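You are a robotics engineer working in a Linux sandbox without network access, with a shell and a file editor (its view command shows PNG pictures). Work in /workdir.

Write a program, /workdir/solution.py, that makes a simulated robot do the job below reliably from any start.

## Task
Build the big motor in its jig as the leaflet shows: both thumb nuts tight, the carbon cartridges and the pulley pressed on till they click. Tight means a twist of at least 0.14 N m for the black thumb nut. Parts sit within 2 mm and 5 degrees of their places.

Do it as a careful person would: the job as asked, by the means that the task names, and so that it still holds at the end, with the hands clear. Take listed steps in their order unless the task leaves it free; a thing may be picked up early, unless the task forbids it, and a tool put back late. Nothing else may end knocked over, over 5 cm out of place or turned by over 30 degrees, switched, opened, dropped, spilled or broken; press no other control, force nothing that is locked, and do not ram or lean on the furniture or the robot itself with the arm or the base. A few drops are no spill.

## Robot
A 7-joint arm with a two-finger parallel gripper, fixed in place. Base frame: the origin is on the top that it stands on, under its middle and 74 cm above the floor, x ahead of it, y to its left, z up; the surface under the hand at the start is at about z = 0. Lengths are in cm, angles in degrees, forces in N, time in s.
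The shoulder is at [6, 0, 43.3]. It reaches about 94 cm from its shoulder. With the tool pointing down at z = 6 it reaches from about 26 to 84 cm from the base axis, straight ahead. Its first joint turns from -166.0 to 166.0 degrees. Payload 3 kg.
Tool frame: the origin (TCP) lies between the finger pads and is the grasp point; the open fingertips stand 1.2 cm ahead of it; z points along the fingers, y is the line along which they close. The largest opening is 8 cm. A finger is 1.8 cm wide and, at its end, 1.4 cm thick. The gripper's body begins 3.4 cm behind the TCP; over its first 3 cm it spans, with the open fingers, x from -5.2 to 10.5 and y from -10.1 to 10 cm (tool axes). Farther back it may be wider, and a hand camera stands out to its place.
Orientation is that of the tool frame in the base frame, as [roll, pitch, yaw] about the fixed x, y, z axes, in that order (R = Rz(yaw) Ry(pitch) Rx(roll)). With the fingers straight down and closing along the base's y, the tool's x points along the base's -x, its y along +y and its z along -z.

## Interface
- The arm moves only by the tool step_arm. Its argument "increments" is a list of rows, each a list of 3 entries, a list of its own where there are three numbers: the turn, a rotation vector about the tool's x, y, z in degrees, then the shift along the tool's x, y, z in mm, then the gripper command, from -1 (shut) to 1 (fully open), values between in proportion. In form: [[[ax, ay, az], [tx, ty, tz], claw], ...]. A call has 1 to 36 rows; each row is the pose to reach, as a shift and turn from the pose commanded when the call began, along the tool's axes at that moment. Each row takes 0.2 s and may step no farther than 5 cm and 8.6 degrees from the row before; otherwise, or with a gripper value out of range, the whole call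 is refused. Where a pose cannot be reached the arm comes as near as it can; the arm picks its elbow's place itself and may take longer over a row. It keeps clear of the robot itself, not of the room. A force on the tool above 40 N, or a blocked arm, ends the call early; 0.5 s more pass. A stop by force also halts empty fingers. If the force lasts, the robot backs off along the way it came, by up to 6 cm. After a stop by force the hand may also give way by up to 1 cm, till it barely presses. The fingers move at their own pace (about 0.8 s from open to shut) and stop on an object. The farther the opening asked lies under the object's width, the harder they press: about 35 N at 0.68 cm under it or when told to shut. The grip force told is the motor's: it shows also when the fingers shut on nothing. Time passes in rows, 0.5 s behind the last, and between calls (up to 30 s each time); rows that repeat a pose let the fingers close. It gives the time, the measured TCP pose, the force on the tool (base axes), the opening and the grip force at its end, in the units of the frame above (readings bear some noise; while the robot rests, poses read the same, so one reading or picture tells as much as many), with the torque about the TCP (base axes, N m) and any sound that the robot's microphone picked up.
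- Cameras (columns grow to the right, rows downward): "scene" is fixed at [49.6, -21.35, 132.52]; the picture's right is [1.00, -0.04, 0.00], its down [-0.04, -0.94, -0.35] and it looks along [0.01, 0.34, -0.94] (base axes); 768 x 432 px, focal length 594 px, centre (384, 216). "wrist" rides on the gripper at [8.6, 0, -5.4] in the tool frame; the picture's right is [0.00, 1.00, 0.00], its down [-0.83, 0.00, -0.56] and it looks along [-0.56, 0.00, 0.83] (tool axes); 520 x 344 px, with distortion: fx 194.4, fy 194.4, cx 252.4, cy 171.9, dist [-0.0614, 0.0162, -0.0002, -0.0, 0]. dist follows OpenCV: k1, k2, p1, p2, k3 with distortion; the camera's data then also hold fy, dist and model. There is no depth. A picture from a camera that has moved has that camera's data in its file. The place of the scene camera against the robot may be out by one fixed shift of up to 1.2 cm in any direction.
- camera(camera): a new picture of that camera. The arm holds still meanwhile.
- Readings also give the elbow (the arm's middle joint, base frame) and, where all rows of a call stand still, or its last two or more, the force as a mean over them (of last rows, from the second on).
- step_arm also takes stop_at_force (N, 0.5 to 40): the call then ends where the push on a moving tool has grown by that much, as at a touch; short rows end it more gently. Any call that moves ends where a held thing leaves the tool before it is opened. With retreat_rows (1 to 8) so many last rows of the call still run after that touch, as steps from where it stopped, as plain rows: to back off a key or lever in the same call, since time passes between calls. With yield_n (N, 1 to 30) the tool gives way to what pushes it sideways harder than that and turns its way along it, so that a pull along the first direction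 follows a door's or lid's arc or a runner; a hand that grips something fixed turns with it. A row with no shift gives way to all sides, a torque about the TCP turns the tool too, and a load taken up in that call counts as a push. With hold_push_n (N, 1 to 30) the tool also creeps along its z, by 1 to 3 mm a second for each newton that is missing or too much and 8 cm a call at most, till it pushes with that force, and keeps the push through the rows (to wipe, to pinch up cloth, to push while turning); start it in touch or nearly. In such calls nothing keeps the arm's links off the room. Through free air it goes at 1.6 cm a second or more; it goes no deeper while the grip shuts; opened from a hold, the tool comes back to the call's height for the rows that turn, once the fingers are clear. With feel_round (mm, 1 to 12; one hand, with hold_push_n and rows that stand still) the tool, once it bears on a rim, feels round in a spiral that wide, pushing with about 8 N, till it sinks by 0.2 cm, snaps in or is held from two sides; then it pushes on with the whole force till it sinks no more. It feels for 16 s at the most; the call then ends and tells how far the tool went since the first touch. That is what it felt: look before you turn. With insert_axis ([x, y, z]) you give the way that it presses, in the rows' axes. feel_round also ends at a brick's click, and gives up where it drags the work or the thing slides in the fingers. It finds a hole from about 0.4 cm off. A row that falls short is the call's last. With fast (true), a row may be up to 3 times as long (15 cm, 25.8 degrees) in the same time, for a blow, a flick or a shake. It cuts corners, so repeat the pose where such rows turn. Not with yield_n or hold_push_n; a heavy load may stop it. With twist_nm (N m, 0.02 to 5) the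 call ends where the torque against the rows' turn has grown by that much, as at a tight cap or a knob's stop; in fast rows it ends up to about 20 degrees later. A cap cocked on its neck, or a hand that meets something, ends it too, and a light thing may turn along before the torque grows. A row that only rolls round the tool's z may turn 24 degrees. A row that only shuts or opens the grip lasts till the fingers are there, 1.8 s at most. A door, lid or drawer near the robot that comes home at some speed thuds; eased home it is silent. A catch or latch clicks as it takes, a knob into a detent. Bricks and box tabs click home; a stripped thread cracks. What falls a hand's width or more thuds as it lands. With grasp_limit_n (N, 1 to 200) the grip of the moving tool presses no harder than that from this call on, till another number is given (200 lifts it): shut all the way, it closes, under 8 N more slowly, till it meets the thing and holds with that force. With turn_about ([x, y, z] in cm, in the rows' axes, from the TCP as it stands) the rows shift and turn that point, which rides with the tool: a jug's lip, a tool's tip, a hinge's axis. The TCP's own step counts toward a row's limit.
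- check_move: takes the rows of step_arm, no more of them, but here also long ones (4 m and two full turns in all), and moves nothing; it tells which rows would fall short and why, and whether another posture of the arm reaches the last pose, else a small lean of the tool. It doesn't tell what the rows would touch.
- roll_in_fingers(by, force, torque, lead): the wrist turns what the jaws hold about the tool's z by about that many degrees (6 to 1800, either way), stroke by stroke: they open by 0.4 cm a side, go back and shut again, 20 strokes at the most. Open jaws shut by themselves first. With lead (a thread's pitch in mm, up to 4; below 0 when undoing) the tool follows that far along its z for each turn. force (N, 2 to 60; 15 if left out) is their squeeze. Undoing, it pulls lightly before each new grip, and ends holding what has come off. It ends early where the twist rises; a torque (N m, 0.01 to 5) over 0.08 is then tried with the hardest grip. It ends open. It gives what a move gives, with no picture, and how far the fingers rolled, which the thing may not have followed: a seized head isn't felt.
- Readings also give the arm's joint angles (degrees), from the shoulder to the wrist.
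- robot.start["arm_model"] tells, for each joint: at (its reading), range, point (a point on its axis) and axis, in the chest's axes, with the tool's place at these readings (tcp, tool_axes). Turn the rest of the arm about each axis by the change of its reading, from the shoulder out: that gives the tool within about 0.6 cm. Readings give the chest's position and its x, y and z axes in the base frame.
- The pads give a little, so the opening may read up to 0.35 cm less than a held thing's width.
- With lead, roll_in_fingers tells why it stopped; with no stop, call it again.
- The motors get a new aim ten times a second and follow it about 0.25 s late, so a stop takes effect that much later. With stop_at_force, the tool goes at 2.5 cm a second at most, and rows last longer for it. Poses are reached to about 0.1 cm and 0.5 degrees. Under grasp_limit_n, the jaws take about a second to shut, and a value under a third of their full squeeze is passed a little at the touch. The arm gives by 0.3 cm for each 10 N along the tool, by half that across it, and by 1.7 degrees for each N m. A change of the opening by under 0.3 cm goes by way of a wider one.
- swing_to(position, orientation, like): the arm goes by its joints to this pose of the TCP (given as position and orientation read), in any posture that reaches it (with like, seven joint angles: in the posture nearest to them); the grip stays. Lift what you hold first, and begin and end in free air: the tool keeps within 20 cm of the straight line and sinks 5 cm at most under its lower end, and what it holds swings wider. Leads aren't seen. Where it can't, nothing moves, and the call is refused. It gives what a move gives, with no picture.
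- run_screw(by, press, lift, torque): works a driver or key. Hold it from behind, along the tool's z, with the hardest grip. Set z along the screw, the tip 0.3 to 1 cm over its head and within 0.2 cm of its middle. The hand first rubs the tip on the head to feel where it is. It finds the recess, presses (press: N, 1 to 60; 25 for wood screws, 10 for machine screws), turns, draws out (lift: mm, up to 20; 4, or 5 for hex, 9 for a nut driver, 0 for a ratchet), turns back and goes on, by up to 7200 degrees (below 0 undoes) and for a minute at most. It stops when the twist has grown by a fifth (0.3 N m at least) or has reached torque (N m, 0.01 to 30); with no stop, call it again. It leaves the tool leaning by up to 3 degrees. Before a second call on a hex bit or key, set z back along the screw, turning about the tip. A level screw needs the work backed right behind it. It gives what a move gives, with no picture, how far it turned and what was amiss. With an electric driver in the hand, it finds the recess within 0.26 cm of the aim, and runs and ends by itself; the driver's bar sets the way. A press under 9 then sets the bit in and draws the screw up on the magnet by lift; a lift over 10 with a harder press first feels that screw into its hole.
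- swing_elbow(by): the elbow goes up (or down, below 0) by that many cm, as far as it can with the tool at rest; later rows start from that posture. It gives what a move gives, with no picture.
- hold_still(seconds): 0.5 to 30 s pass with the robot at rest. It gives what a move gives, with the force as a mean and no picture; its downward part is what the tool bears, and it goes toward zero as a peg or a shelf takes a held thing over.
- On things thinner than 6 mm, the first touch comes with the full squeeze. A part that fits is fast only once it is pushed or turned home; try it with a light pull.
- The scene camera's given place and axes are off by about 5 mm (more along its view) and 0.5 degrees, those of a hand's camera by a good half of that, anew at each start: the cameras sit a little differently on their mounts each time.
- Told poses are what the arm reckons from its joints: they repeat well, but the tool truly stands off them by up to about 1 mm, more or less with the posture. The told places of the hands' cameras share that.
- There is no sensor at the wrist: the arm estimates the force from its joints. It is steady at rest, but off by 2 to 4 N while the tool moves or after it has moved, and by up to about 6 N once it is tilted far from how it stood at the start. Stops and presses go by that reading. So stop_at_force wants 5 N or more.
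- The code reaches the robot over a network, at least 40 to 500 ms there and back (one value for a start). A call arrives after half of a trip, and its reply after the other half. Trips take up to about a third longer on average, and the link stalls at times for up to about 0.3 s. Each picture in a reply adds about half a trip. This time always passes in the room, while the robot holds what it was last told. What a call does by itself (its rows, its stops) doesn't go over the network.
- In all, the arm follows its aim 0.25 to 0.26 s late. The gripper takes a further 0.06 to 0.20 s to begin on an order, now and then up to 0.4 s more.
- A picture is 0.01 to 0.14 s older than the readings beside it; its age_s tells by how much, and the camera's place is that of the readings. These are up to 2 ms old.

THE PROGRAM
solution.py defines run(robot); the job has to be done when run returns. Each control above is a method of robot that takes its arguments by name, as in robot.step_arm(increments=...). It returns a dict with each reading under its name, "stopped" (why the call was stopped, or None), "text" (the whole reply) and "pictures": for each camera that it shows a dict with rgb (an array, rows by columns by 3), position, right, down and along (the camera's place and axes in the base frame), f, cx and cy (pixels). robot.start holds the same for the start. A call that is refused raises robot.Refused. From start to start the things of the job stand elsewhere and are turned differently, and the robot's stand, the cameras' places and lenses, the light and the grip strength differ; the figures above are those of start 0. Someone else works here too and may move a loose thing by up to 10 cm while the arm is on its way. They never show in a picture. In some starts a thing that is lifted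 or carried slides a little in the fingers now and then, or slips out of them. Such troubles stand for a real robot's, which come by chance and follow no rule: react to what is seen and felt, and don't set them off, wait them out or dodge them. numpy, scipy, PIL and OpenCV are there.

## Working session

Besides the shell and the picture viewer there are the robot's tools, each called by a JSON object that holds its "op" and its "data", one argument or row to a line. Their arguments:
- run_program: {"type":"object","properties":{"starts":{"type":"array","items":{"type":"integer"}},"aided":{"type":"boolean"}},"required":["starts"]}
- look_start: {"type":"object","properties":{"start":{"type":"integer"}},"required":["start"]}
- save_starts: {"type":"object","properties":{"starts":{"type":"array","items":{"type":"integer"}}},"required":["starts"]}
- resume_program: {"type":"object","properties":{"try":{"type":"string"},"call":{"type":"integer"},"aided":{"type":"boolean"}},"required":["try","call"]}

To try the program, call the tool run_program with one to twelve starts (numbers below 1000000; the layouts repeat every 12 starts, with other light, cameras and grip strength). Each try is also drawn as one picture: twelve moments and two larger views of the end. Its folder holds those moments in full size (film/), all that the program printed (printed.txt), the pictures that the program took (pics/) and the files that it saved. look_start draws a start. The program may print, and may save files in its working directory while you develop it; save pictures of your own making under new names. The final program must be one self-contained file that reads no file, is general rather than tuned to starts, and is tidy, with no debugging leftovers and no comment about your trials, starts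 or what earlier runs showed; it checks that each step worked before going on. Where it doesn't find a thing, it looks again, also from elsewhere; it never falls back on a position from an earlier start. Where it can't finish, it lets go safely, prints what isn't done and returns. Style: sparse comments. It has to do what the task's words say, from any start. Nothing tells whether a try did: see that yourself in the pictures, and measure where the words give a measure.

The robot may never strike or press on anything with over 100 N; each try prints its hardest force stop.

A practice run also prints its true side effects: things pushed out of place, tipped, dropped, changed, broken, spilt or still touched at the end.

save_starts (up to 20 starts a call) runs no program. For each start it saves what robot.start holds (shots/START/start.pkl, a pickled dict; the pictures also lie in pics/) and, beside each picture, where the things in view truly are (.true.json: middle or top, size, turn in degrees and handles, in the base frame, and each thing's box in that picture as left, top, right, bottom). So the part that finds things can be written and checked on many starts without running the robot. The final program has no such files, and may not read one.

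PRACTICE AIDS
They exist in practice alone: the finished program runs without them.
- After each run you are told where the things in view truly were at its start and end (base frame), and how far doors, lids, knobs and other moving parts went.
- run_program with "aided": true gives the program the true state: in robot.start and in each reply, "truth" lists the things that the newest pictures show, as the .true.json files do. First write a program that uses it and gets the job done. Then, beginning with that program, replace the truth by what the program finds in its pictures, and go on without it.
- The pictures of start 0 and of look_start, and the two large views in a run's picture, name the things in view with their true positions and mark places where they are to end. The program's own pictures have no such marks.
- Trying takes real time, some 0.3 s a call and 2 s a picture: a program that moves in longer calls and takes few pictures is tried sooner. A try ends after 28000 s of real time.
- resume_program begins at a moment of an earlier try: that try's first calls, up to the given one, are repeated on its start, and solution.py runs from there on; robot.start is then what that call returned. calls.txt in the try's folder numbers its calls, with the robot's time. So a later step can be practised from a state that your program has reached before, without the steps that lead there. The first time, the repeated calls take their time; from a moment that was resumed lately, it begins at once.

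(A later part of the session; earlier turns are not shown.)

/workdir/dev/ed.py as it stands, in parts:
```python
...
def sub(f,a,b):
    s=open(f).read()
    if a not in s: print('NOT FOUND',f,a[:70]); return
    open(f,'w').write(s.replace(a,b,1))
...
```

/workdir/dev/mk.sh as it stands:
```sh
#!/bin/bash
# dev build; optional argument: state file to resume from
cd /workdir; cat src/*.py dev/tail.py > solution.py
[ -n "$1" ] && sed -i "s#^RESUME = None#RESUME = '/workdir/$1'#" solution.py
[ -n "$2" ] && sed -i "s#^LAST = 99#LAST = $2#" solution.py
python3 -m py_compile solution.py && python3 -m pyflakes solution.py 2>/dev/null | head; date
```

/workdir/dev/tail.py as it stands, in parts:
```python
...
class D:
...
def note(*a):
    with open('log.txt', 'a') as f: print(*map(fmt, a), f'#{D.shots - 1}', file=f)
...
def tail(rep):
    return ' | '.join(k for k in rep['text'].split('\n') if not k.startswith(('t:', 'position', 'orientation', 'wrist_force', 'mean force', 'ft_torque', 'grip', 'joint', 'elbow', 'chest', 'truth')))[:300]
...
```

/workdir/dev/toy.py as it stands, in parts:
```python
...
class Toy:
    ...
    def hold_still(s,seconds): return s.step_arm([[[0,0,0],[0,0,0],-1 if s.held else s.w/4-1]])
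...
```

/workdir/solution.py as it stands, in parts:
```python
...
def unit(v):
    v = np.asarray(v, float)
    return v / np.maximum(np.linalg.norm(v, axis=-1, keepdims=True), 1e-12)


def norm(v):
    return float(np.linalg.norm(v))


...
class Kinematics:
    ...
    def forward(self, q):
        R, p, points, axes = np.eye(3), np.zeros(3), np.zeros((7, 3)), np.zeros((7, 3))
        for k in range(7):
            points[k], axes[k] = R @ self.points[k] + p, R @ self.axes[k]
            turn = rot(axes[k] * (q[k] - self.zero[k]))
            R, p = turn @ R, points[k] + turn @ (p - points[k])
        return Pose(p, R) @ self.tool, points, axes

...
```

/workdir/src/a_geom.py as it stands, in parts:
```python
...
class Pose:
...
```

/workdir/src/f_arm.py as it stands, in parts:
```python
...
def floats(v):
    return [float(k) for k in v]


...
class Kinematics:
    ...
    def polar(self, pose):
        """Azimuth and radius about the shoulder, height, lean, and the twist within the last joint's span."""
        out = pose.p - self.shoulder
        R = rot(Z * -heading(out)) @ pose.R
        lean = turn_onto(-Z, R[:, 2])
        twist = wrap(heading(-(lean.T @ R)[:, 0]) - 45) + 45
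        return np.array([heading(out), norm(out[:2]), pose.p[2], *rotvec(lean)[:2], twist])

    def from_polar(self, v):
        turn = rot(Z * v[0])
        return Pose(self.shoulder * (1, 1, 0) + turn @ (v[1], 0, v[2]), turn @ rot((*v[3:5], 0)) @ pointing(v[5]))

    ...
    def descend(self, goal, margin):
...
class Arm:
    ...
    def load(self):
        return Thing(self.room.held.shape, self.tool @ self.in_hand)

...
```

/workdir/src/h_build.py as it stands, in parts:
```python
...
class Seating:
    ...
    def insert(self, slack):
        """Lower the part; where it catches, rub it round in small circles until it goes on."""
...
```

```bash
cd /workdir && sed -n 1,33p runs/027_start87/log.txt | cut -c1-330; ls runs/027_start87 | head -50; sed -n 60,100p runs/027_start87/calls.txt | cut -c1-220; cat dev/tail.py
```

```text
jig [51.02 20.47 -0.01] -0.13 0.62 [8.57 -0.18 -5.24] #7
 found ball bearing [63.57 15.92 2.93] 0.01 0.77 #15
 found ball bearing [38.45 15.98 2.95] 0.02 0.77 #15
 found end plate [78.76 37.60 2.50] 0.05 0.77 #15
 found motor housing [40.82 34.71 4.76] 0.06 0.58 #15
 found blue pole piece [32.83 30.14 3.91] 0.04 0.73 #15
 found pulley [50.72 7.52 0.72] 0.00 0.88 #15
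 found armature [16.60 31.03 7.24] 0.01 0.72 #15
 found red pole piece [37.94 7.37 2.13] 0.01 0.65 #15
 found impeller [86.67 23.14 2.70] 0.01 0.64 #15
 found thumb nut [71.77 19.01 2.49] 180.00 0.67 #15
 found carbon cartridge [80.14 22.76 3.31] 0.02 0.74 #15
 found carbon cartridge [50.42 15.15 3.31] 0.01 0.79 #15
 found brass spacer [23.33 9.86 0.78] 0.01 0.58 #15
 found thumb nut [85.12 13.16 2.49] 180.00 0.66 #15
STEP 0 lower bearing call 46 t 55.40 cpu 37.47 MB 262 [55, 12, 8, 147, -16, 40, -12] #15
 exam [0.07 0.02 -0.01] tilt 0.01 q 0.85 h 0.59 0.59 131 last [-0.00 -0.00 0.00] #16
  study 0.62 0.59 0.63 0.59 False 2 #17
 exam [0.00 -0.04 0.03] tilt 0.01 q 0.72 h 0.62 0.65 133 last [-0.01 -0.01 0.00] #17
  study 0.60 0.58 0.60 0.58 False 2 #18
 exam [-0.01 -0.01 -0.02] tilt 0.01 q 0.70 h 0.60 0.57 131 last [-0.02 -0.01 -0.00] #18
 plan True w 2.20 ov 0.39 lean 0.01 0.00 lean 0.00 3.43 [51.02 20.47 3.09] #18
  study 0.57 0.55 0.57 0.54 False 2 #19
 exam [-0.01 0.10 0.03] tilt 0.00 q 0.72 h 0.57 0.62 170 last [-0.01 0.06 0.00] #19
 grip [-0.03 -0.07 -0.00] 2.10 2.20 [-1.10 -0.20 0.70] #19
  short 8.41 17.69 out of reach, approached as far as the arm can: row 6 (row 6: joint 6, 7 at its end (1 is at the shoulder); short by 2.4 cm and 5.0 degrees) [47.2, 34.6, -29.3, 119.6, -148.9, -32.9, 118.4] #19
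  swung [47.20 34.60 -29.30 119.60 -148.90 -32.90 118.40] [95.7, 12.4, -80.2, 119.8, -150.3, -32.3, 119.8] (6.2238612231437695, 31.51111616295713)  #19
  short 22.63 29.32 out of reach, approached as far as the arm can: row 2 (row 2: joint 6, 7 at its end (1 is at the shoulder); short by 3.1 cm and 5.0 degrees) [82.0, 15.5, -67.3, 119.8, -146.9, -32.6, 118.8] #19
  swung [82.00 15.50 -67.30 119.80 -146.90 -32.60 118.80] [95.2, 13.1, -80.8, 119.8, -147.6, -32.4, 119.6] (6.554150458502843, 32.95402642345994)  #19
  short 22.02 28.13 out of reach, approached as far as the arm can: row 2 (row 2: joint 6, 7 at its end (1 is at the shoulder); short by 3.6 cm and 6.0 degrees) [80.7, 16.4, -66.7, 120.2, -144.7, -32.2, 118.9] #19
TROUBLE the arm didn't get there (out of reach) 122.30 out of reach, approached as far as the arm can: row 2 (row 2: joint 6, 7 at its end (1 is at the shoulder); short by 3.6 cm and 6.0 degrees) [80.7, 16.4, -66.7, 120.2, -144.7, -32.2, 118.9] #19
  short 31.83 22.88 out of reach, approached as far as the arm can: row 2 (row 2: joint 6, 7 at its end (1 is at the shoulder); short by 3.6 cm and 4.0 degrees) [65.1, 19.3, -53.3, 117.5, -145.6, -32.7, 118.6] #19
  swung [65.10 19.30 -53.30 117.50 -145.60 -32.70 118.60] [85.1, 13.5, -73.7, 117.4, -147.1, -32.4, 119.9] (7.901169163234359, 33.85311606409915)  #19
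calls.txt
film
film.png
log.txt
pics
printed.txt
rec.pkl
solution.py
state125.pkl
state196.pkl
state232.pkl
state266.pkl
state296.pkl
state336.pkl
state364.pkl
state390.pkl
state410.pkl
state430.pkl
state46.pkl
state485.pkl
state509.pkl
state536.pkl
state583.pkl
state628.pkl
state654.pkl
state703.pkl
state727.pkl
60 108.7 s step_arm
61 109.7 s step_arm
62 111.5 s step_arm
63 112.3 s step_arm
64 113.0 s step_arm
65 114.0 s step_arm
66 116.4 s step_arm
67 117.5 s step_arm
68 118.3 s step_arm
69 119.1 s step_arm
70 120.0 s step_arm
71 121.2 s step_arm
72 122.3 s step_arm
73 123.9 s step_arm
74 124.7 s step_arm
75 125.4 s step_arm
76 126.4 s step_arm
77 127.5 s step_arm
78 128.2 s step_arm
79 129.0 s step_arm
80 130.0 s step_arm
81 131.4 s step_arm
82 132.5 s step_arm
83 133.3 s step_arm
84 134.1 s step_arm
85 135.1 s step_arm
86 136.2 s step_arm
87 137.3 s step_arm
88 138.9 s step_arm
89 139.7 s step_arm
90 140.5 s step_arm
91 141.5 s step_arm
92 142.3 s step_arm
93 143.1 s step_arm
94 143.9 s step_arm
95 144.9 s step_arm
96 146.0 s step_arm
97 147.0 s step_arm
98 147.8 s step_arm
99 148.6 s step_arm
100 149.5 s step_arm


import ctypes, pickle, time, traceback, resource
NAMES = {'ball bearing': BEARING, 'blue pole piece': BLUE_POLE, 'red pole piece': RED_POLE, 'armature': ARMATURE, 'brass spacer': SPACER,
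         'steel motor housing': HOUSING, 'motor end plate': PLATE, 'black thumb nut': NUT, 'carbon cartridge': CARTRIDGE,
         'white impeller': IMPELLER, 'brass pulley': PULLEY}
KINDS = {k.name: k for k in KIT}
class D:
    shots, calls, step, aided, truth = 0, 0, 'jig', False, []
def fmt(k):
    if isinstance(k, np.ndarray): return '[' + ' '.join(f'{x:.2f}' for x in k.flat) + ']'
    return f'{k:.2f}' if isinstance(k, (float, np.floating)) else str(k)
def note(*a):
    with open('log.txt', 'a') as f: print(*map(fmt, a), f'#{D.shots - 1}', file=f)
def record(*a):
    with open('rec.pkl', 'ab') as f: pickle.dump(a, f)
def fitted(kind, pose): record('fit', D.shots - 1, kind.name, pose.p, pose.R)
def anchored(jig, arm): record('jig', D.shots - 1, jig.p, jig.R)
def tail(rep):
    return ' | '.join(k for k in rep['text'].split('\n') if not k.startswith(('t:', 'position', 'orientation', 'wrist_force', 'mean force', 'ft_torque', 'grip', 'joint', 'elbow', 'chest', 'truth')))[:300]
def truth_of(arm, thing):
    us = [u for u in D.truth if NAMES.get(u['name']) is thing.kind]
    if us:
        u = min(us, key=lambda u: norm(u['centre'] - thing.middle))
        note('  TRUE', (u['centre'] - thing.middle) @ arm.room.jig.R, u['yaw'], u['tilt'])
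def quality_of(room, thing, view):
    F = Finder(room, [view]); F.focus(thing.kind, thing); F.judge(thing); return np.array([thing.quality, thing.seen])
def state(arm):
    room = arm.room
    return dict(jig=room.jig and (room.jig.p, room.jig.R), wood=getattr(room, 'wood', None), aim=(arm.aim.p, arm.aim.R),
                opening=arm.opening, squeeze=arm.squeeze, lens=(arm.lens.p, arm.lens.R), clicks=arm.clicks,
                parts=[(t.kind.name, t.pose.p, t.pose.R, t.fitted, t.moves, t.misses) for t in room.parts],
                held=room.parts.index(room.held) if room.held in room.parts else None, in_hand=arm.in_hand and (arm.in_hand.p, arm.in_hand.R))
def restore(room, s):
    room.set_jig(Pose(*s['jig'])); room.wood = s['wood']; room.parts = []
    for n, p, R, f, mv, ms in s['parts']:
        t = Thing(KINDS[n].shape, Pose(p, R), KINDS[n]); t.fitted, t.moves, t.misses = f, mv, ms; room.parts.append(t)
    room.held = None if s['held'] is None else room.parts[s['held']]
def mark(b, step):
    D.step = step.name
    pickle.dump(dict(state(b.arm), step=STEPS.index(step), leads=b.lookout.leads, calls=D.calls), open(f'state{D.calls}.pkl', 'wb'))
    note('STEP', STEPS.index(step), step.name, 'call', D.calls, 't', b.arm.reply['t'], 'cpu', time.process_time(), 'MB', resource.getrusage(0).ru_maxrss // 1024, np.round(b.arm.reply['joint angles']).astype(int).tolist())
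_look = Arm.look
def look(self):
    v = _look(self); c = v.camera
    D.shots += 1
    if D.aided: D.truth = self.robot.hold_still(seconds=.5).get('truth', [])
    record('shot', D.shots - 1, dict(rgb=v.rgb.astype(np.uint8), position=c.p, right=c.R[:, 0], down=c.R[:, 1], along=c.R[:, 2], f=v.focal[0], fy=v.focal[1],
           cx=v.centre[0] + .5, cy=v.centre[1] + .5, dist=v.dist, p=v.tool.p, R=v.tool.R, w=v.width, tag=D.step, state=state(self), truth=D.truth, t=self.reply['t']))
    return v
Arm.look = look
class Count:
    def __init__(s, r):
        s.r, s.start, s.Refused = r, r.start, r.Refused
        if 'wrist' not in r.start['pictures']: s.start = pickle.load(open('/workdir/shots/2/start.pkl', 'rb'))
    def __getattr__(s, k):
        def f(**kw):
            D.calls += 1; ctypes.CDLL(None).malloc_trim(0); r = getattr(s.r, k)(**kw)
            if r.get('heard'): note('   HEARD', r.get('heard'), r['t'])
            if r.get('stopped') and 'as much as was asked' not in r['text']: note('   STOPPED', tail(r))
            return r
        return f
RESUME = None
LAST = 99
_run = run
def run(robot):
    D.aided = 'truth' in robot.start
    robot = Count(robot)
    try:
        if RESUME:
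            s = pickle.load(open(RESUME, 'rb')); D.calls = s['calls']
            def found(self): return []
            def init(b, robot, _init=Builder.__init__):
                _init(b, robot); a = b.arm; restore(b.room, s); a.read(robot.hold_still(seconds=.5))
                a.aim, a.opening, a.squeeze, a.lens = Pose(*s['aim']), s['opening'], s['squeeze'], Pose(*s['lens'])
                b.lookout.leads, b.lookout.find_jig = s['leads'], lambda: []
                def once(views=(),**k): del b.lookout.survey
                b.lookout.survey = once
                b.first = s['step']
            Builder.__init__ = init
            _attempt = Builder.attempt
            Builder.attempt = lambda b, step: not b.first <= STEPS.index(step) <= LAST or _attempt(b, step)
        _run(robot)
    except BaseException:
        traceback.print_exc(); note('CRASH', traceback.format_exc()[-900:])
    note('END call', D.calls, 'cpu', time.process_time(), 'MB', resource.getrusage(0).ru_maxrss // 1024)
```

```bash
cd /workdir && cat src/g_plan.py
```

```text
# ---------------------------------------------------------------- choosing grasps

class Grasp:
    """`pose` is the tool in the part's frame; `overlap` is the length of the line of contact."""

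    def __init__(self, pose, hold, overlap, cost=0.):
        self.pose, self.hold, self.overlap = pose, hold, overlap
        self.cost = cost + hold.cost + 3 * max(0., 1.1 - overlap) + .3 * (1.8 - min(overlap, 1.8))


@functools.cache
def grasps(kind):
    """Grips along each hold at every pitch: through the pad's middle, or biting only so far past the line."""
    found = []
    for hold in kind.holds:
        length, along, line = norm(hold.b - hold.a), unit(hold.b - hold.a), spaced(hold.a, hold.b, .04)
        depths = [k for k in (-.4, -.3, -.2, -.1, .05, .2, .35, .5, .7, 1., 1.4, 1.9, 2.5, 3.2) if k <= length / 2 + .01]
        for closing, pitch in itertools.product([hold.closing, -hold.closing][:1 + bool(kind.turns)], range(0, 360, 6)):
            axis = rot(closing * pitch) @ -along
            R = np.column_stack([np.cross(closing, axis), closing, axis])
            across = unit(axis - (axis @ along) * along)
            full = .7 * (axis @ across) + .9 * abs(R[:, 0] @ across)
            for bite in [full] + [k for k in hold.bites if k < full and axis @ across > .5]:
                for s in depths + [length - k for k in depths] if bite == full else np.arange(-.4, length + .5, .3):
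                    pose = Pose(hold.a + s * along - .5 * axis - (full - bite) * across, R)
                    Q = pose.local(line)
                    overlap = length * np.mean((np.abs(Q[:, 0]) < .85) & (Q[:, 2] > -.55) & (Q[:, 2] < 1.2))
                    if overlap > (.27 if pitch % 180 == 0 else .45):
                        found.append(Grasp(pose, hold, overlap, 2 * (full - bite)))
    return found


class Stance:
    """A part's pose with the hand on it: how wide the fingers open and which way the hand comes and goes."""

    def __init__(self, pose, grasp, opening, way, cost):
        self.pose, self.grasp, self.opening, self.way, self.cost = pose, grasp, opening, way, cost

    @property
    def tool(self):
        return self.pose @ self.grasp.pose


class Site:
    """The ways in which the hand could be on a part that stands in one of these poses."""
    SWEEP = np.array([.5, 1.1, 1.8, 2.7, 3.8, 5., 6.5, 8.5])[:, None]

    def __init__(self, arm, thing, poses, lean=66., twists=(-105, 195), plays=(1., .6), upward=False):
        self.arm, self.thing, self.poses = arm, thing, poses
        self.lean, self.twists, self.plays, self.upward = lean, twists, plays, upward
        self.obstacles = Obstacles(arm.room, poses[0](thing.shape.middle), without=[thing])
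        self.rated, self.culprits = {}, {}

    def choices(self):
        """The grasps that aren't ruled out at once, with their bounds."""
        choices = grasps(self.thing.kind)
        bounds = self.bounds(choices)
        keep = np.flatnonzero(np.isfinite(bounds).any(1))
        return [choices[k] for k in keep], bounds[keep]

    def bounds(self, choices):
        """A quick lower bound on the cost of each grasp in each pose."""
        if len(choices) > 100:
            return np.vstack([self.bounds(choices[k:k + 100]) for k in range(0, len(choices), 100)])
        kinematics = self.arm.kinematics
        R = np.einsum("sij,gjk->gsik", [k.R for k in self.poses], [g.pose.R for g in choices])
        p = np.stack([k([g.pose.p for g in choices]) for k in self.poses], 1)
        lean, out = np.degrees(np.arccos(np.clip(-R[..., 2, 2], -1, 1))), p - kinematics.shoulder
        twist = wrap(np.degrees(np.arctan2(R[..., 1, 1], R[..., 0, 1]) - np.arctan2(out[..., 1], out[..., 0])) - 135) + 45
        slack = np.minimum(kinematics.slack(p, R[..., 2]), kinematics.slack(p + 4 * Z, R[..., 2]))
        fine = ((lean <= self.lean) & (np.abs(R[..., 2, 1]) < .45) & (slack > .1)
                & (twist > self.twists[0]) & (twist < self.twists[1]))
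        corners = p[fine][:, None] + np.einsum("nij,cj->nci", R[fine], np.vstack([finger_corners(2), BODY_CORNERS[:48]]))
        fine[fine] = (corners[..., 2] - self.arm.room.floor(corners, -1.5)).min(1) > .02
        cost = lean / 25 + (lean / 30) ** 2 + 8 * R[..., 2, 1] ** 2 + ((twist - 45) / 170) ** 2 + .4 * (1.5 - slack).clip(0)
        return np.where(fine, cost, np.inf)

    def ways(self, pose, tool):
        """The directions in which the part can leave, each with its cost."""
        ways = [(Z, 0.)]
        if not self.upward and tool.axis[2] > -.97:
            ways += [(-tool.axis, .3), (unit(unit(tool.axis * (-1, -1, 0)) + .1 * Z), 2.)]
        P = pose(self.thing.shape.hull)
        swept = [(P + (self.SWEEP * way)[:, None]).reshape(-1, 3) for way, _ in ways]
        return [k for k, P in zip(ways, swept) if STAND.distance(P).min() > .15]

    def blindness(self, pose, tool):
        """A cost for things that would hide a small part from the camera."""
        shape, cost = self.thing.shape, 0.
        cloud = self.obstacles.cloud - pose(shape.middle)
        for rise in (0, 3) if shape.radius < 2 else ():
            ray = unit(tool(self.arm.lens.p) + Z * rise - pose(shape.middle))
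            ahead = cloud[cloud @ ray > 1.5]
            cost += 1.5 * (1 - np.linalg.norm(np.cross(ahead, ray), axis=1).min(initial=1.))
        return cost

    def leverage(self, pose, tool):
        """A cost for a grip about which a push from below would swing the part."""
        return 2 * max(0., abs(np.cross(tool.R[:, 1], Z) @ (tool(Z * .5) - pose(self.thing.shape.middle))) - .8)

    def rate(self, pose, grasp, base):
        tool, best = pose @ grasp.pose, None
        own = grasp.pose.local(self.thing.shape.cloud)
        if self.obstacles.gaps(tool, grasp.hold.width)[0] < .07:
            return None
        base += self.blindness(pose, tool) + self.upward * self.leverage(pose, tool)
        for extra, play in enumerate(self.plays):
            opening = min(8., grasp.hold.width + play)
            ground = self.obstacles.ground(tool, opening)
            tips, body = self.obstacles.gaps(tool, opening)
            if ground < .02 or body < .2:
                return None
            if tips < .07:
                continue
            for way, toll in self.ways(pose, tool):
                Q = (own - (self.SWEEP * way @ tool.R)[:, None]).reshape(-1, 3)
                swept = self.obstacles.gaps(tool, opening, self.SWEEP * way)
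                near, bulk = min(tips, swept[0]), min(body, swept[1], body_distance(Q))
                cost = (base + .5 * extra + toll + 4 * max(0., .5 - near) + 2.5 * max(0., 1 - bulk)
                        + 4 * max(0., .25 - ground))
                if near > .07 and bulk > .2 and finger_distance(Q, opening) > .1 and (not best or cost < best.cost):
                    best = Stance(pose, grasp, opening, way, cost)
            if best and best.cost < base + .5:
                break
        return best

    def blame(self, tool, width):
        """Remember the points nearest to the hand, which are likely to be in the way of other grasps too."""
        Q = tool.local(self.obstacles.cloud)
        for distances in (finger_distances(Q, width), finger_distances(Q, width + self.plays[-1]), body_distances(Q)):
            if distances.min(initial=1) < .8:
                self.culprits[distances.argmin()] = [k.local(self.obstacles.cloud[distances.argmin()]) for k in self.poses]

    def raised(self, grasp, bounds):
        """The bounds, with what the remembered points add to them."""
        rows = np.flatnonzero(np.isfinite(bounds))
        if not self.culprits or not len(rows):
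            return bounds
        Q, bounds = grasp.pose.local(np.array(list(self.culprits.values()))[:, rows]), bounds.copy()
        shut, *tips = (finger_distances(Q, grasp.hold.width + play).min(0) for play in (0, *self.plays))
        tips, body = np.max(tips, 0), body_distances(Q).min(0)
        bounds[rows] += np.where((np.minimum(shut, tips) < .07) | (body < .2), np.inf,
                                 4 * (.5 - tips).clip(0) + 2.5 * (1 - body).clip(0))
        return bounds

    def best(self, grasp, bases, limit):
        best, bounds = None, self.raised(grasp, np.where(bases < limit, bases, np.inf))
        while bounds.min() < limit:
            k = bounds.argmin()
            if (grasp, k) not in self.rated:
                self.rated[grasp, k] = self.rate(self.poses[k], grasp, bases[k])
            stance, bound, bounds[k] = self.rated[grasp, k], bounds[k], np.inf
            if stance and stance.cost < limit and self.arm.kinematics.solve(stance.tool) is not None:
                best, limit = stance, stance.cost - .2
            if not stance or stance.cost > bound + .3:
                self.blame(self.poses[k] @ grasp.pose, grasp.hold.width)
                bounds = self.raised(grasp, np.where(bounds < limit, bases, np.inf))
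        return best

    def stance(self, grasp, limit=25.):
        return self.best(grasp, self.bounds([grasp])[0], limit)


def choose(here, there, limit=25., patience=1200):
    """The best grasp that works at both sites, as a pair of stances."""
    choices, first = here.choices
    if not choices:
        return None
    second, best = there.bounds(choices), None
    least, patience = np.array([g.cost for g in choices]) + first.min(1) + second.min(1), patience + len(here.rated)
    for k in np.argsort(least):
        if least[k] >= limit or len(here.rated) + len(there.rated) > patience:
            break
        grasp = choices[k]
        ending = there.raised(grasp, second[k]).min()
        if grasp.cost + first[k].min() + ending >= limit or body_distance(grasp.pose.local(here.thing.shape.cloud)) < .2:
            continue
        begin = here.best(grasp, first[k], limit - grasp.cost - ending)
        end = begin and there.best(grasp, second[k], limit - grasp.cost - begin.cost)
        if end:
            best, limit = (begin, end), .85 * (grasp.cost + begin.cost + end.cost) - .2
    return best


def upright_hand(arm, point, width, thing):
    """The hand pointing down at this point with room round it, turned as little from its present yaw as can be."""
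    obstacles, yaw = Obstacles(arm.room, point, without=[thing]), heading(arm.aim.R[:, 1]) - 90

    def cost(turn):
        tool = Pose(point, pointing(yaw + turn))
        tips, body = obstacles.gaps(tool, width, np.vstack([Z * 0, Site.SWEEP * Z]))
        twist = arm.kinematics.polar(tool)[5]
        return abs(turn) / 90 + 20 * max(0., .2 - tips) + 10 * max(0., .4 - body) + .2 * max(0., abs(twist - 45) - 145)

    return Pose(point, pointing(yaw + min(range(-180, 180, 5), key=cost)))


def appeal(arm, thing, P):
    """How much room the part would have at these places, and how good they are with the arm's reach counted in."""
    cloud = thinned(Obstacles(arm.room, arm.room.jig.p, 60, [thing]).cloud, 1.)
    room = np.array([(np.hypot(*(cloud - p)[:, :2].T) - .3 * cloud[:, 2].clip(0, 12)).min() for p in P]) - thing.shape.radius
    reach = np.abs(np.hypot(*(P - arm.kinematics.shoulder)[:, :2].T) - 48)
    return room, room.clip(None, 7) - .3 * (reach - 7).clip(0) - .03 * np.hypot(*(P - thing.middle)[:, :2].T)


def free_spots(arm, thing, count=3):
    """Level places with room round them and in easy reach, the best first."""
    room, radius, spots = arm.room, thing.shape.radius, []
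    P = room.jig(lifted(np.mgrid[-30:31:1.5, -18:19:1.5].reshape(2, -1).T, 0))
    P = P[room.floor(P, radius + 1.5) == room.floor(P, -radius - .7)]
    clear, merit = appeal(arm, thing, P)
    for p in P[np.argsort(-merit)][clear[np.argsort(-merit)] > 1]:
        if len(spots) < count and all(norm(p - k) > 8 for k in spots):
            spots.append(p)
    return spots


def fingertip_poses(arm, point, obstacles):
    """Poses in which the shut fingers come down on this point with the hand clear, the most upright first."""
    for pitch in (0, 20, -20, 40, -40):
        found = []
        for R in (pointing(yaw, pitch) for yaw in range(0, 360, 10)):
            tool = Pose(point - R @ (-.9 * np.sign(pitch), 0, 1.2), R)
            gap = min(*obstacles.gaps(tool, 0., np.vstack([Z * 0, Site.SWEEP * Z])), obstacles.ground(tool, 0.))
            if gap > .25 and arm.kinematics.slack(tool.p, tool.axis) > 1 and abs(arm.kinematics.polar(tool)[5] - 45) < 150:
                found.append((gap, tool))
        yield from (tool for _, tool in sorted(found, key=lambda k: -k[0])[:3])


def way_out(arm, thing):
    """A pose for the shut fingers on top of a part in a tight place, and the shift that draws it out; or None."""
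    room, obstacles, cloud = arm.room, Obstacles(arm.room, thing.middle, without=[thing]), thing.pose(thing.shape.cloud)
    top = cloud[np.argmax(cloud[:, 2] - .5 * np.hypot(*(cloud - thing.middle)[:, :2].T))]
    least, level = min(obstacles.room_for(thing.shape, thing.pose), .25) - .15, room.floor(thing.middle)

    def free(shift):
        tips, body = obstacles.gaps(tool.moved(shift), 0.)
        return (obstacles.room_for(thing.shape, thing.pose.moved(shift)) > least and tips > .1 and body > .2
                and room.floor(cloud + shift, -.15).max() == level == room.floor(thing.middle + shift))

    for tool in fingertip_poses(arm, top, obstacles):
        shifts = [k for way in lifted(arc(1), 0)
                  for k in list(itertools.takewhile(free, way * np.arange(0, 6.1, .5)[:, None]))[4:]]
        if shifts:
            P = thing.middle + shifts
            ledge = BOARD.distance(room.jig.local(P) * (1, 1, 0)).clip(0, thing.shape.radius + 2)
            return tool, shifts[np.argmax(appeal(arm, thing, P)[1] + ledge)]
    return None


def stages(arm, thing, rest):
    """Sites at which the part could be put down in this rest. A squat part may be let go a little askew."""
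    kind, spots, play = thing.kind, free_spots(arm, thing), .2 * (rest[2, 2] < .9)
    for tilts in [(0,)] + [(k, -k) for k in kind.askew]:
        for spot in np.roll(spots, -(thing.moves // 2), 0):
            turns = [rot(Z * yaw) @ rot(Y * tilt) @ rest for tilt in tilts for yaw in range(0, 360, 15)]
            yield Site(arm, thing, [kind.resting(R, spot[:2], arm.room.floor(spot) + play) for R in turns], plays=(1.2,))
```

```bash
cd /workdir && python3 - <<'E'
import sys; sys.path.insert(0,'dev')
from ed import *
sub('dev/tail.py',"""            D.calls += 1; ctypes.CDLL(None).malloc_trim(0); r = getattr(s.r, k)(**kw)
""","""            D.calls += 1; ctypes.CDLL(None).malloc_trim(0)
            try: r = getattr(s.r, k)(**kw)
            except s.Refused as e:
                note('   REFUSED', k, str(e)[:400]); raise
            with open('moves.txt', 'a') as f:
                print(D.calls, k, len(kw.get('increments', [])), {a: b for a, b in kw.items() if a not in ('increments', 'grasp_limit_n')}, r.get('t'), r.get('position'), r.get('orientation'), r.get('wrist_force'), r.get('grip_width'), r.get('joint angles'), r.get('stopped'), file=f)
""")
E
cat dev/ed.py; dev/mk.sh runs/027_start87/state46.pkl 0
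```

```text
import os; os.chdir('/workdir')
def sub(f,a,b):
    s=open(f).read()
    if a not in s: print('NOT FOUND',f,a[:70]); return
    open(f,'w').write(s.replace(a,b,1))
def cut(f,a,b,new):
    s=open(f).read()
    if a not in s or b not in s[s.index(a):]: print('NOT FOUND',f,a[:70]); return
    i=s.index(a); j=s.index(b,i) if b else len(s); open(f,'w').write(s[:i]+new+s[j:])
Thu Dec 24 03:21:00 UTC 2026
```

{"op": "resume_program", "data": {
  "try": "027_start87",
  "call": 46
}}

```text
start 87: the program ran to its end; ended at 119 s after 45 calls; force stops 0; side effects: none; picture: runs/028_start87/film.png
truly, at the start (base frame, cm): red pole piece middle [38.0, 7.4, 2.1], turned 147.0 degrees; blue pole piece middle [32.8, 30.1, 3.9], turned 62.0 degrees; ball bearing middle [38.5, 16.0, 3.0], turned 0.0 degrees; ball bearing middle [63.5, 16.0, 3.0], turned 0.0 degrees; armature middle [16.6, 31.0, 7.3], turned 44.0 degrees; steel motor housing middle [40.8, 34.7, 4.8], turned 82.0 degrees; motor end plate middle [78.7, 37.7, 2.5], turned 46.0 degrees; white impeller middle [86.6, 23.2, 2.7], turned 145.0 degrees; black thumb nut middle [71.9, 19.0, 2.5], turned 42.0 degrees; black thumb nut middle [85.0, 13.2, 2.5], turned -2.0 degrees; carbon cartridge middle [50.4, 15.2, 3.3], turned 155.0 degrees; carbon cartridge middle [80.1, 22.8, 3.3], turned 96.0 degrees; brass pulley middle [50.7, 7.6, 0.7], turned 43.0 degrees; motor end bell middle [51.0, 20.5, 6.2], turned 0.0 degrees; big motor board middle [51.0, 27.5, 2.6], turned 0.0 degrees
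truly, at the end (base frame, cm): red pole piece middle [38.0, 7.4, 2.1], turned 147.0 degrees; blue pole piece middle [32.8, 30.1, 3.9], turned 62.0 degrees; ball bearing middle [51.0, 20.5, 3.3], turned -31.0 degrees; ball bearing middle [63.5, 16.0, 3.0], turned 0.0 degrees; steel motor housing middle [40.8, 34.7, 4.8], turned 82.0 degrees; brass spacer middle [23.4, 9.9, 0.8], turned 98.0 degrees; motor end plate middle [78.7, 37.7, 2.5], turned 46.0 degrees; white impeller middle [86.6, 23.2, 2.7], turned 145.0 degrees; black thumb nut middle [71.9, 19.0, 2.5], turned 42.0 degrees; black thumb nut middle [85.0, 13.2, 2.5], turned -2.0 degrees; carbon cartridge middle [50.4, 15.2, 3.3], turned 155.0 degrees; carbon cartridge middle [80.1, 22.8, 3.3], turned 96.0 degrees; brass pulley middle [50.7, 7.6, 0.7], turned 43.0 degrees; motor end bell middle [51.0, 20.5, 6.2], turned 0.0 degrees; big motor board middle [51.0, 27.5, 2.6], turned 0.0 degrees; leaflet middle [42.3, 54.9, 13.3], turned 0.0 degrees
The motor is built.
```

```bash
cd /workdir && cat runs/028_start87/log.txt | cut -c1-250; cut -c1-260 runs/028_start87/moves.txt | head -24
```

```text
STEP 0 lower bearing call 47 t 56.60 cpu 0.57 MB 106 [55, 12, 8, 147, -16, 40, -12] #-1
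 exam [0.04 0.02 -0.01] tilt 0.00 q 0.89 h 0.61 0.61 132 last [-0.00 -0.00 0.00] #0
  study 0.64 0.62 0.64 0.62 False 2 #1
 exam [0.03 -0.01 0.04] tilt 0.01 q 0.79 h 0.64 0.67 131 last [0.01 0.00 0.00] #1
  study 0.63 0.61 0.62 0.60 False 2 #2
 exam [-0.01 -0.01 -0.01] tilt 0.02 q 0.76 h 0.63 0.61 131 last [-0.00 -0.01 -0.00] #2
 plan True w 2.20 ov 0.39 lean 0.02 0.00 lean 0.00 3.43 [51.02 20.47 3.09] #2
  study 0.62 0.60 0.62 0.59 False 2 #3
 exam [-0.00 0.01 0.00] tilt 0.04 q 0.76 h 0.62 0.61 170 last [-0.00 0.00 -0.00] #3
 grip [-0.04 -0.01 0.00] 2.10 2.20 [-1.00 -1.40 1.10] #3
 inhand 1.04 0.60 [-0.03 0.03 0.00] [0.01 0.96 0.01] w 2.10 #4
 anchor [-0.01 0.01 0.02] -0.08 #4
 inhand 0.86 0.35 [0.01 -0.00 -0.02] [0.14 -0.52 -0.03] w 2.10 #5
 anchor [-0.06 0.02 -0.02] -0.04 #5
  stop 0.11 [-0.70 -0.90 1.70] #5
 inhand 0.90 0.41 [0.01 0.00 0.01] [-0.03 0.40 0.00] w 2.10 #6
 anchor [0.02 -0.02 -0.07] -0.24 #6
  down? 0.05 0.40 #6
  press [0.11 0.03 -0.01] [-0.20 0.70 1.50] #6
 verify 111 [0.02 -0.00 0.03] 0.53 [-0.04 -0.05 0.29] 0.52 [0.03 -0.01 0.85] 0.38 q [0.00 0.00] #7
END call 91 cpu 9.87 MB 194 #7
47 hold_still 0 {'seconds': 0.5} 56.6 [23.87, 33.08, 17.24] [179.8, -20.1, -90.3] [0.4, -1.2, 0.7] 8.01 [55.3, 11.8, 8.2, 147.3, -15.9, 40.4, -12.3] None
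48 check_move 4 {} None None None None None None None
49 step_arm 12 {} 59.7 [37.12, 17.18, 10.78] [-179.8, -15.2, -48.9] [-0.2, 0.9, 0.5] 8.01 [43.1, 22.0, -18.2, 152.6, -73.8, 8.2, -31.5] None
50 camera 0 {'camera': 'wrist'} None None None None None None None
51 check_move 7 {} None None None None None None None
52 step_arm 22 {} 65.6 [38.46, 16.22, 10.99] [-179.8, -2.3, 171.3] [-0.5, -0.8, 0.8] 8.01 [19.8, 20.4, 4.4, 157.8, -6.2, 3.9, 38.9] None
53 camera 0 {'camera': 'wrist'} None None None None None None None
54 check_move 5 {} None None None None None None None
55 step_arm 16 {} 70.4 [38.41, 14.27, 10.87] [-179.9, 10.0, -88.7] [-0.7, -1.8, -0.3] 8.01 [-10.9, 25.6, 16.3, 157.1, -52.2, -3.9, -35.3] None
56 camera 0 {'camera': 'wrist'} None None None None None None None
57 step_arm 6 {} 74.5 [38.54, 15.95, 6.62] [-180.0, 0.3, -110.2] [-1.2, 0.3, 0.0] 4.71 [23.6, 31.2, -5.9, 152.8, -39.2, -5.3, -12.2] None
58 camera 0 {'camera': 'wrist'} None None None None None None None
59 step_arm 3 {} 77.2 [38.51, 16.04, 6.62] [-180.0, -0.2, -110.2] [0.2, 0.5, 0.0] 3.21 [23.7, 31.1, -5.6, 152.6, -39.0, -4.4, -12.0] None
60 step_arm 6 {'stop_at_force': 8} 79.0 [38.46, 15.97, 4.13] [-180.0, -0.2, -110.2] [-0.9, -0.9, 1.0] 3.21 [27.4, 36.6, -8.7, 150.3, -38.3, -8.2, -11.5] None
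61 step_arm 3 {} 80.8 [38.47, 15.98, 4.13] [-180.0, -0.2, -110.2] [-1.0, -1.4, 1.1] 2.1 [27.4, 36.6, -8.8, 150.3, -38.3, -8.2, -11.5] None
62 step_arm 2 {} 81.8 [38.44, 16.03, 6.65] [180.0, -0.2, -110.1] [0.3, -0.7, -1.3] 2.1 [23.8, 31.0, -5.7, 152.8, -39.0, -4.4, -12.1] None
63 step_arm 10 {} 84.4 [51.03, 20.49, 12.99] [-179.8, -0.2, -140.2] [-0.9, -0.2, 0.0] 2.1 [8.0, 27.4, 13.5, 135.6, -20.4, 18.8, -0.3] None
64 camera 0 {'camera': 'wrist'} None None None None None None None
65 step_arm 2 {'stop_at_force': 12} 86.6 [50.87, 20.45, 13.0] [179.9, 0.7, -140.2] [-2.0, 0.4, 0.2] 2.1 [7.5, 27.3, 13.7, 136.4, -20.4, 17.3, -0.7] None
66 step_arm 2 {'stop_at_force': 12} 87.6 [50.98, 20.4, 12.97] [179.9, 0.7, -140.2] [-1.1, 0.2, -0.1] 2.1 [7.4, 27.4, 13.7, 136.2, -20.3, 17.4, -0.8] None
67 step_arm 16 {'stop_at_force': 8} 91.4 [51.0, 20.47, 5.56] [179.9, 0.7, -140.1] [-1.6, 0.4, 1.0] 2.1 [13.4, 39.4, 6.8, 131.2, -24.3, 9.8, 2.8] None
68 camera 0 {'camera': 'wrist'} None None None None None None None
69 step_arm 2 {'stop_at_force': 12} 93.7 [51.01, 20.53, 5.29] [179.8, 0.2, -140.1] [-2.0, 0.3, -1.4] 2.1 [13.3, 39.9, 7.1, 130.6, -24.1, 10.4, 2.6] None
70 step_arm 2 {'stop_at_force': 12} 94.7 [51.01, 20.53, 5.29] [179.8, 0.2, -140.2] [-2.1, 0.3, -0.9] 2.1 [13.3, 39.9, 7.1, 130.6, -24.1, 10.4, 2.6] None
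```

```bash
cd /workdir && sed -n 46,62p runs/027_start87/calls.txt && cat > dev/swingtest.py <<'E'


import pickle
def note(*a): print(*a)
def run(robot):
    start = pickle.load(open('/workdir/shots/2/start.pkl', 'rb'))
    K = Kinematics(start)
    r = robot.hold_still(seconds=.5)
    print(r['position'], r['orientation'], r['joint angles'], r['grip_width'])
    tool = Pose(r["position"], Rotation.from_euler("xyz", r["orientation"], True).as_matrix())
    print('polar', K.polar(tool))
    az = K.polar(tool)[0]
    for v in ([az, 44, 36, 0, 0, 45], [az, 50, 36, 0, 0, 45], [az, 50, 45, 0, 0, 45], [az, 44, 36, 0, 0, K.polar(tool)[5]], [az, 55, 40, 0, 0, 90], [az, 55, 40, 0, 0, 0]):
        goal = K.from_polar(v); q = K.descend(goal, 6)
        for like in (q, None):
            try:
                kw = {} if like is None else dict(like=floats(like))
                r = robot.swing_to(position=floats(goal.p), orientation=floats(Rotation.from_matrix(goal.R).as_euler("xyz", True)), **kw)
                print(v, like, 'OK', r['position'], r['joint angles'], r['text'][-200:])
                if like is not None: return
            except robot.Refused as e:
                print(v, like, 'REFUSED', e)
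E
cat src/a_geom.py src/b_models.py src/c_view.py src/d_room.py src/e_find.py src/f_arm.py dev/swingtest.py > solution.py; python3 -m py_compile solution.py
```

```text
46 55.5 s camera
47 84.9 s check_move
48 87.9 s step_arm
49 87.9 s camera
50 88.8 s check_move
51 93.6 s step_arm
52 93.7 s camera
53 94.8 s check_move
54 98.2 s step_arm
55 98.3 s camera
56 101.7 s step_arm
57 101.8 s camera
58 105.1 s step_arm
59 106.9 s step_arm
60 108.7 s step_arm
61 109.7 s step_arm
62 111.5 s step_arm
```

{"op": "resume_program", "data": {
  "try": "027_start87",
  "call": 66
}}

```text
start 87: the program ran to its end; ended at 119 s after 13 calls; force stops 0; side effects: dm bearing0 is still touched; picture: runs/029_start87/film.png
truly, at the start (base frame, cm): red pole piece middle [38.0, 7.4, 2.1], turned 147.0 degrees; blue pole piece middle [32.8, 30.1, 3.9], turned 62.0 degrees; ball bearing middle [38.5, 16.0, 3.0], turned 0.0 degrees; ball bearing middle [63.5, 16.0, 3.0], turned 0.0 degrees; armature middle [16.6, 31.0, 7.3], turned 44.0 degrees; steel motor housing middle [40.8, 34.7, 4.8], turned 82.0 degrees; motor end plate middle [78.7, 37.7, 2.5], turned 46.0 degrees; white impeller middle [86.6, 23.2, 2.7], turned 145.0 degrees; black thumb nut middle [71.9, 19.0, 2.5], turned 42.0 degrees; black thumb nut middle [85.0, 13.2, 2.5], turned -2.0 degrees; carbon cartridge middle [50.4, 15.2, 3.3], turned 155.0 degrees; carbon cartridge middle [80.1, 22.8, 3.3], turned 96.0 degrees; brass pulley middle [50.7, 7.6, 0.7], turned 43.0 degrees; motor end bell middle [51.0, 20.5, 6.2], turned 0.0 degrees; big motor board middle [51.0, 27.5, 2.6], turned 0.0 degrees
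truly, at the end (base frame, cm): red pole piece middle [38.0, 7.4, 2.1], turned 147.0 degrees; blue pole piece middle [32.8, 30.1, 3.9], turned 62.0 degrees; ball bearing middle [51.1, 21.6, 37.9], turned -16.0 degrees; ball bearing middle [63.5, 16.0, 3.0], turned 0.0 degrees; armature middle [16.6, 31.0, 7.3], turned 44.0 degrees; steel motor housing middle [40.8, 34.7, 4.8], turned 82.0 degrees; brass spacer middle [23.4, 9.9, 0.8], turned 98.0 degrees; motor end plate middle [78.7, 37.7, 2.5], turned 46.0 degrees; white impeller middle [86.6, 23.2, 2.7], turned 145.0 degrees; black thumb nut middle [71.9, 19.0, 2.5], turned 42.0 degrees; black thumb nut middle [85.0, 13.2, 2.5], turned -2.0 degrees; carbon cartridge middle [80.1, 22.8, 3.3], turned 96.0 degrees; brass pulley middle [50.7, 7.6, 0.7], turned 43.0 degrees; motor end bell middle [51.0, 20.5, 6.2], turned 0.0 degrees; big motor board middle [51.0, 27.5, 2.6], turned 0.0 degrees
[50.65, 21.31, 38.95] [-164.0, 24.0, -119.3] [95.6, 12.4, -80.1, 119.8, -150.3, -32.3, 119.9] 2.1
polar [ 2.55240835e+01  4.94789339e+01  3.89500000e+01 -3.76528297e-03
 -2.85792525e+01  3.17537547e+01]
[np.float64(25.5240834941795), 44, 36, 0, 0, 45] [ 2.55255696e+01 -1.29586219e+01  8.09977575e-04  1.44401716e+02
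 -2.67118852e-02  4.85507944e+01 -4.50115433e+01] REFUSED it found no way there; nothing moved
[np.float64(25.5240834941795), 44, 36, 0, 0, 45] None REFUSED it found no way there; nothing moved
[np.float64(25.5240834941795), 50, 36, 0, 0, 45] [ 2.55252833e+01 -2.99943325e+00  2.70804510e-04  1.33348480e+02
 -2.65119858e-02  4.96402808e+01 -4.50123305e+01] REFUSED it found no way there; nothing moved
[np.float64(25.5240834941795), 50, 36, 0, 0, 45] None REFUSED it found no way there; nothing moved
[np.float64(25.5240834941795), 50, 45, 0, 0, 45] [ 2.55261365e+01 -9.00618061e+00  2.83003676e-04  1.26010867e+02
 -2.31995256e-02  6.29724153e+01 -4.50177550e+01] REFUSED it found no way there; nothing moved
[np.float64(25.5240834941795), 50, 45, 0, 0, 45] None REFUSED it found no way there; nothing moved
[np.float64(25.5240834941795), 44, 36, 0, 0, np.float64(31.753754727891845)] [ 2.55257276e+01 -1.29577599e+01  8.02526217e-04  1.44399555e+02
 -2.97189217e-02  4.85570556e+01 -3.17631582e+01] REFUSED it found no way there; nothing moved
[np.float64(25.5240834941795), 44, 36, 0, 0, np.float64(31.753754727891845)] None REFUSED it found no way there; nothing moved
[np.float64(25.5240834941795), 55, 40, 0, 0, 90] [ 2.55234990e+01  2.17661258e+00  6.06689022e-04  1.20602114e+02
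 -7.22038190e-03  5.72037385e+01 -9.00264400e+01] REFUSED it found no way there; nothing moved
[np.float64(25.5240834941795), 55, 40, 0, 0, 90] None REFUSED it found no way there; nothing moved
[np.float64(25.5240834941795), 55, 40, 0, 0, 0] [ 2.55258808e+01  2.18268757e+00 -2.06450023e-04  1.20587625e+02
 -2.76715773e-02  5.72407757e+01 -1.38050165e-02] REFUSED it found no way there; nothing moved
[np.float64(25.5240834941795), 55, 40, 0, 0, 0] None REFUSED it found no way there; nothing moved
```

```bash
cd /workdir && dev/mk.sh >/dev/null && python3 - <<'E'
import sys,pickle; sys.path.insert(0,'dev')
import numpy as np
np.set_printoptions(precision=1,suppress=True,linewidth=200)
from solution import *
K=Kinematics(pickle.load(open('shots/2/start.pkl','rb')))
print(K.range.T)
def path(a,b):
    a,b=np.array(a),np.array(b)
    P=np.array([K.forward(a+s*(b-a))[0].p for s in np.linspace(0,1,21)])
    d=unit(P[-1]-P[0]); off=P-P[0]; t=np.clip(off@d,0,norm(P[-1]-P[0])); dev=np.linalg.norm(off-t[:,None]*d,axis=1).max()
    print('dev',round(dev,1),'sink',round(min(P[0,2],P[-1,2])-P[:,2].min(),1), P[0],P[-1], P[:,2].min())
a=[95.6, 12.4, -80.1, 119.8, -150.3, -32.3, 119.9]
for b in ([25.5,-13,0,144.4,0,48.5,-45],[25.5,-3,0,133.3,0,49.6,-45],[25.5,-9,0,126,0,63,-45],[25.5,2.2,0,120.6,0,57,-90],[25.5,2.2,0,120.6,0,57,0]): path(a,b)
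path([49.3, 14.8, -46.9, 108.9, -153.8, -32.4, 119.8],[10,-13,0,144.4,0,48.5,-45])
E
grep -h swung runs/02[0-7]*/log.txt | cut -c1-200
```

```text
[[-164.  -99. -164.    6. -164.  -33. -209.]
 [ 164.   99.  164.  174.  164.  179.  119.]]
dev 10.9 sink 0.0 [50.6 21.3 38.9] [45.7 18.9 36. ] 36.040783423154835
dev 13.7 sink 0.0 [50.6 21.3 38.9] [51.2 21.5 36. ] 36.045293848661174
dev 14.8 sink 0.0 [50.6 21.3 38.9] [51.1 21.5 45. ] 38.93048538204714
dev 12.5 sink 0.0 [50.6 21.3 38.9] [55.7 23.7 40. ] 38.93048538204714
dev 12.5 sink 0.0 [50.6 21.3 38.9] [55.7 23.7 40. ] 38.93048538204714
dev 10.5 sink 0.0 [59.8 10.7 39.2] [49.4  7.6 36. ] 36.040783423154835
  swung [72.30 16.60 -76.10 123.10 29.40 54.60 -65.50] [1.0, -13.0, 0.1, 144.5, -0.1, 48.3, -44.9] (0.022406569071717737, 0.22827750499950095)  #-1
  swung [-5.00 -5.90 6.20 135.40 155.30 -28.60 -185.00] [-9.5, -13.0, 0.1, 144.6, 0.2, 48.2, -45.2] (0.021000459060266603, 0.22736978956456344)  #-1
  swung [50.10 -1.90 -35.00 137.60 -109.40 -1.00 -39.00] [24.8, -12.9, -0.2, 144.3, -0.1, 48.6, -45.2] (0.03687732220149498, 0.23127934319047486)  #2
  swung [-121.00 -99.60 126.10 124.90 44.00 76.30 -12.40] [-128.2, -74.4, 130.4, 125.9, 34.2, 69.9, -5.6] (33.30874782150109, 74.86524109046645) stops so far: 1, the hardest at 40 N | stopped in row 1
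  swung [-115.10 -120.10 111.20 136.50 22.70 79.00 -9.70] [-59.7, -12.9, 2.3, 144.4, 0.5, 48.6, -45.4] (0.056731356339842345, 0.20001390203924743) stops so far: 1, the hardest at 40 N #27
  swung [-20.50 -11.70 1.80 148.20 -114.20 12.10 -41.70] [-12.4, -13.0, -1.7, 144.4, -0.3, 48.4, -44.9] (0.06915324332030472, 0.24755537054434862)  #2
  swung [75.50 -34.10 -73.50 160.60 25.50 43.60 -35.40] [74.1, -32.3, -71.6, 160.4, 27.7, 44.6, -37.2] (10.627907012879533, 68.40347936114432)  #32
  swung [79.70 -26.80 -75.40 159.90 35.50 47.50 -42.80] [119.0, 17.3, -111.8, 155.7, 67.4, 78.2, -64.9] (12.428575642000434, 72.09290567369062)  #45
  swung [118.90 -40.70 -111.80 155.70 67.40 78.20 -64.90] [50.2, -12.9, -0.8, 144.4, -0.1, 48.4, -44.7] (0.030194958664868675, 0.28794092890554424)  #45
  swung [86.50 -4.60 -76.70 157.20 56.00 62.90 -57.50] [102.0, 19.8, -91.3, 155.2, 69.7, 83.2, -66.6] (15.295918719669809, 77.08469012605283)  #49
  swung [101.90 -18.20 -91.20 155.20 69.70 83.10 -66.60] [95.5, 6.4, -84.5, 154.0, 80.2, 104.8, -71.5] (6.884524848671846, 106.7783248028764)  #49
  swung [78.30 -4.00 -77.90 155.60 60.50 70.10 -44.00] [91.1, 22.5, -90.6, 153.5, 73.5, 92.6, -51.9] (12.708555225308462, 93.5483323020103)  #50
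  swung [91.10 -5.50 -90.50 153.50 73.50 92.60 -51.90] [35.1, -13.0, -0.4, 144.5, -0.3, 48.2, -44.9] (0.05266796681241788, 0.24689301242551415)  #50
  swung [-25.50 -12.20 6.40 148.90 -115.10 12.70 -41.60] [-12.8, -12.8, -2.1, 144.3, -0.6, 48.5, -44.4] (0.06429441108801871, 0.07322027871295166)  #2
  swung [-24.90 -46.30 74.20 165.00 -32.00 24.30 -87.40] [25.9, -12.9, 0.6, 144.4, -0.2, 48.5, -44.7] (0.06195206165873651, 0.3740586681301956)  #56
  swung [33.60 -19.30 9.80 158.30 -86.80 -2.20 63.50] [54.9, -12.9, 0.3, 144.4, 0.0, 48.5, -44.9] (0.03120946554352596, 0.19778522551933903)  #60
  swung [7.10 -5.90 -3.30 150.00 115.30 57.60 -161.90] [15.4, -12.8, 1.6, 144.3, 0.2, 48.6, -45.2] (0.05679642974981905, 0.2444778655497914)  #65
  swung [-97.20 -28.00 132.00 142.30 50.40 27.40 -68.50] [26.4, -13.0, 0.7, 144.5, -0.1, 48.4, -45.1] (0.009710228845699715, 0.2746801547547062)  #47
  swung [48.00 22.80 -23.20 139.80 -123.00 4.70 -26.40] [29.1, -12.8, -0.5, 144.3, -0.2, 48.6, -44.5] (0.0629767935736451, 0.2668069256122374)  #2
  swung [47.20 34.60 -29.30 119.60 -148.90 -32.90 118.40] [95.7, 12.4, -80.2, 119.8, -150.3, -32.3, 119.8] (6.2238612231437695, 31.51111616295713)  #19
  swung [82.00 15.50 -67.30 119.80 -146.90 -32.60 118.80] [95.2, 13.1, -80.8, 119.8, -147.6, -32.4, 119.6] (6.554150458502843, 32.95402642345994)  #19
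  swung [65.10 19.30 -53.30 117.50 -145.60 -32.70 118.60] [85.1, 13.5, -73.7, 117.4, -147.1, -32.4, 119.9] (7.901169163234359, 33.85311606409915)  #19
  swung [64.80 17.00 -55.80 115.50 -147.20 -32.70 118.30] [74.9, 14.3, -65.9, 115.1, -148.7, -32.8, 119.8] (8.524474888559451, 32.38925969758592)  #19
  swung [51.10 19.20 -44.50 112.80 -149.80 -32.70 119.00] [58.2, 15.9, -51.7, 112.6, -150.7, -32.6, 119.8] (8.96056204388816, 29.838285116270857)  #19
  swung [49.90 18.60 -44.70 112.00 -149.90 -32.40 118.20] [56.1, 15.2, -50.7, 111.6, -151.7, -32.5, 119.8] (9.658679078631042, 30.634019618507907)  #19
  swung [42.40 20.50 -38.60 110.10 -151.60 -32.70 118.80] [47.0, 16.6, -43.1, 110.1, -152.9, -32.4, 119.8] (10.062674733189525, 29.21992355841038)  #19
  swung [44.30 19.80 -41.90 109.80 -150.40 -32.90 117.50] [48.0, 16.1, -45.1, 109.2, -153.1, -32.8, 119.8] (10.673814571898061, 30.18477044765584)  #19
  swung [44.30 18.90 -43.10 109.40 -149.60 -33.00 116.00] [49.3, 14.8, -46.9, 108.9, -153.8, -32.4, 119.8] (11.31278608071925, 31.70004876788571)  #19
  swung [28.70 52.60 -21.50 90.30 -146.30 -27.90 -21.30] [16.7, -12.8, -1.4, 144.3, -0.3, 48.7, -44.6] (0.02683344605490965, 0.2137070465429696)  #20
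  swung [-134.10 -53.50 137.10 134.10 101.30 73.00 10.60] [9.2, -12.9, 0.0, 144.3, 0.3, 48.8, -45.3] (0.012592053481137445, 0.3030961903236048)  #27
  swung [-89.50 -44.40 122.10 130.40 63.70 40.90 -14.20] [26.8, -12.9, 0.9, 144.3, 0.2, 48.7, -45.2] (0.03584613718301576, 0.2347519332693368)  #29
  swung [11.90 22.40 -27.20 141.20 -130.50 4.10 -17.00] [-13.0, -12.9, 0.2, 144.4, -0.2, 48.6, -45.1] (0.026381795398528297, 0.33618082835056007)  #2
  swung [2.40 19.50 -18.60 144.50 -126.80 8.00 -23.20] [-12.4, -13.0, -0.5, 144.4, -0.3, 48.6, -44.8] (0.05292886693546269, 0.10445935173600765)  #2
  swung [43.40 26.40 -27.50 135.00 -119.30 1.10 -29.20] [20.4, -13.0, -0.2, 144.5, -0.1, 48.4, -45.0] (0.06551847231385523, 0.16190056791566954)  #2
```

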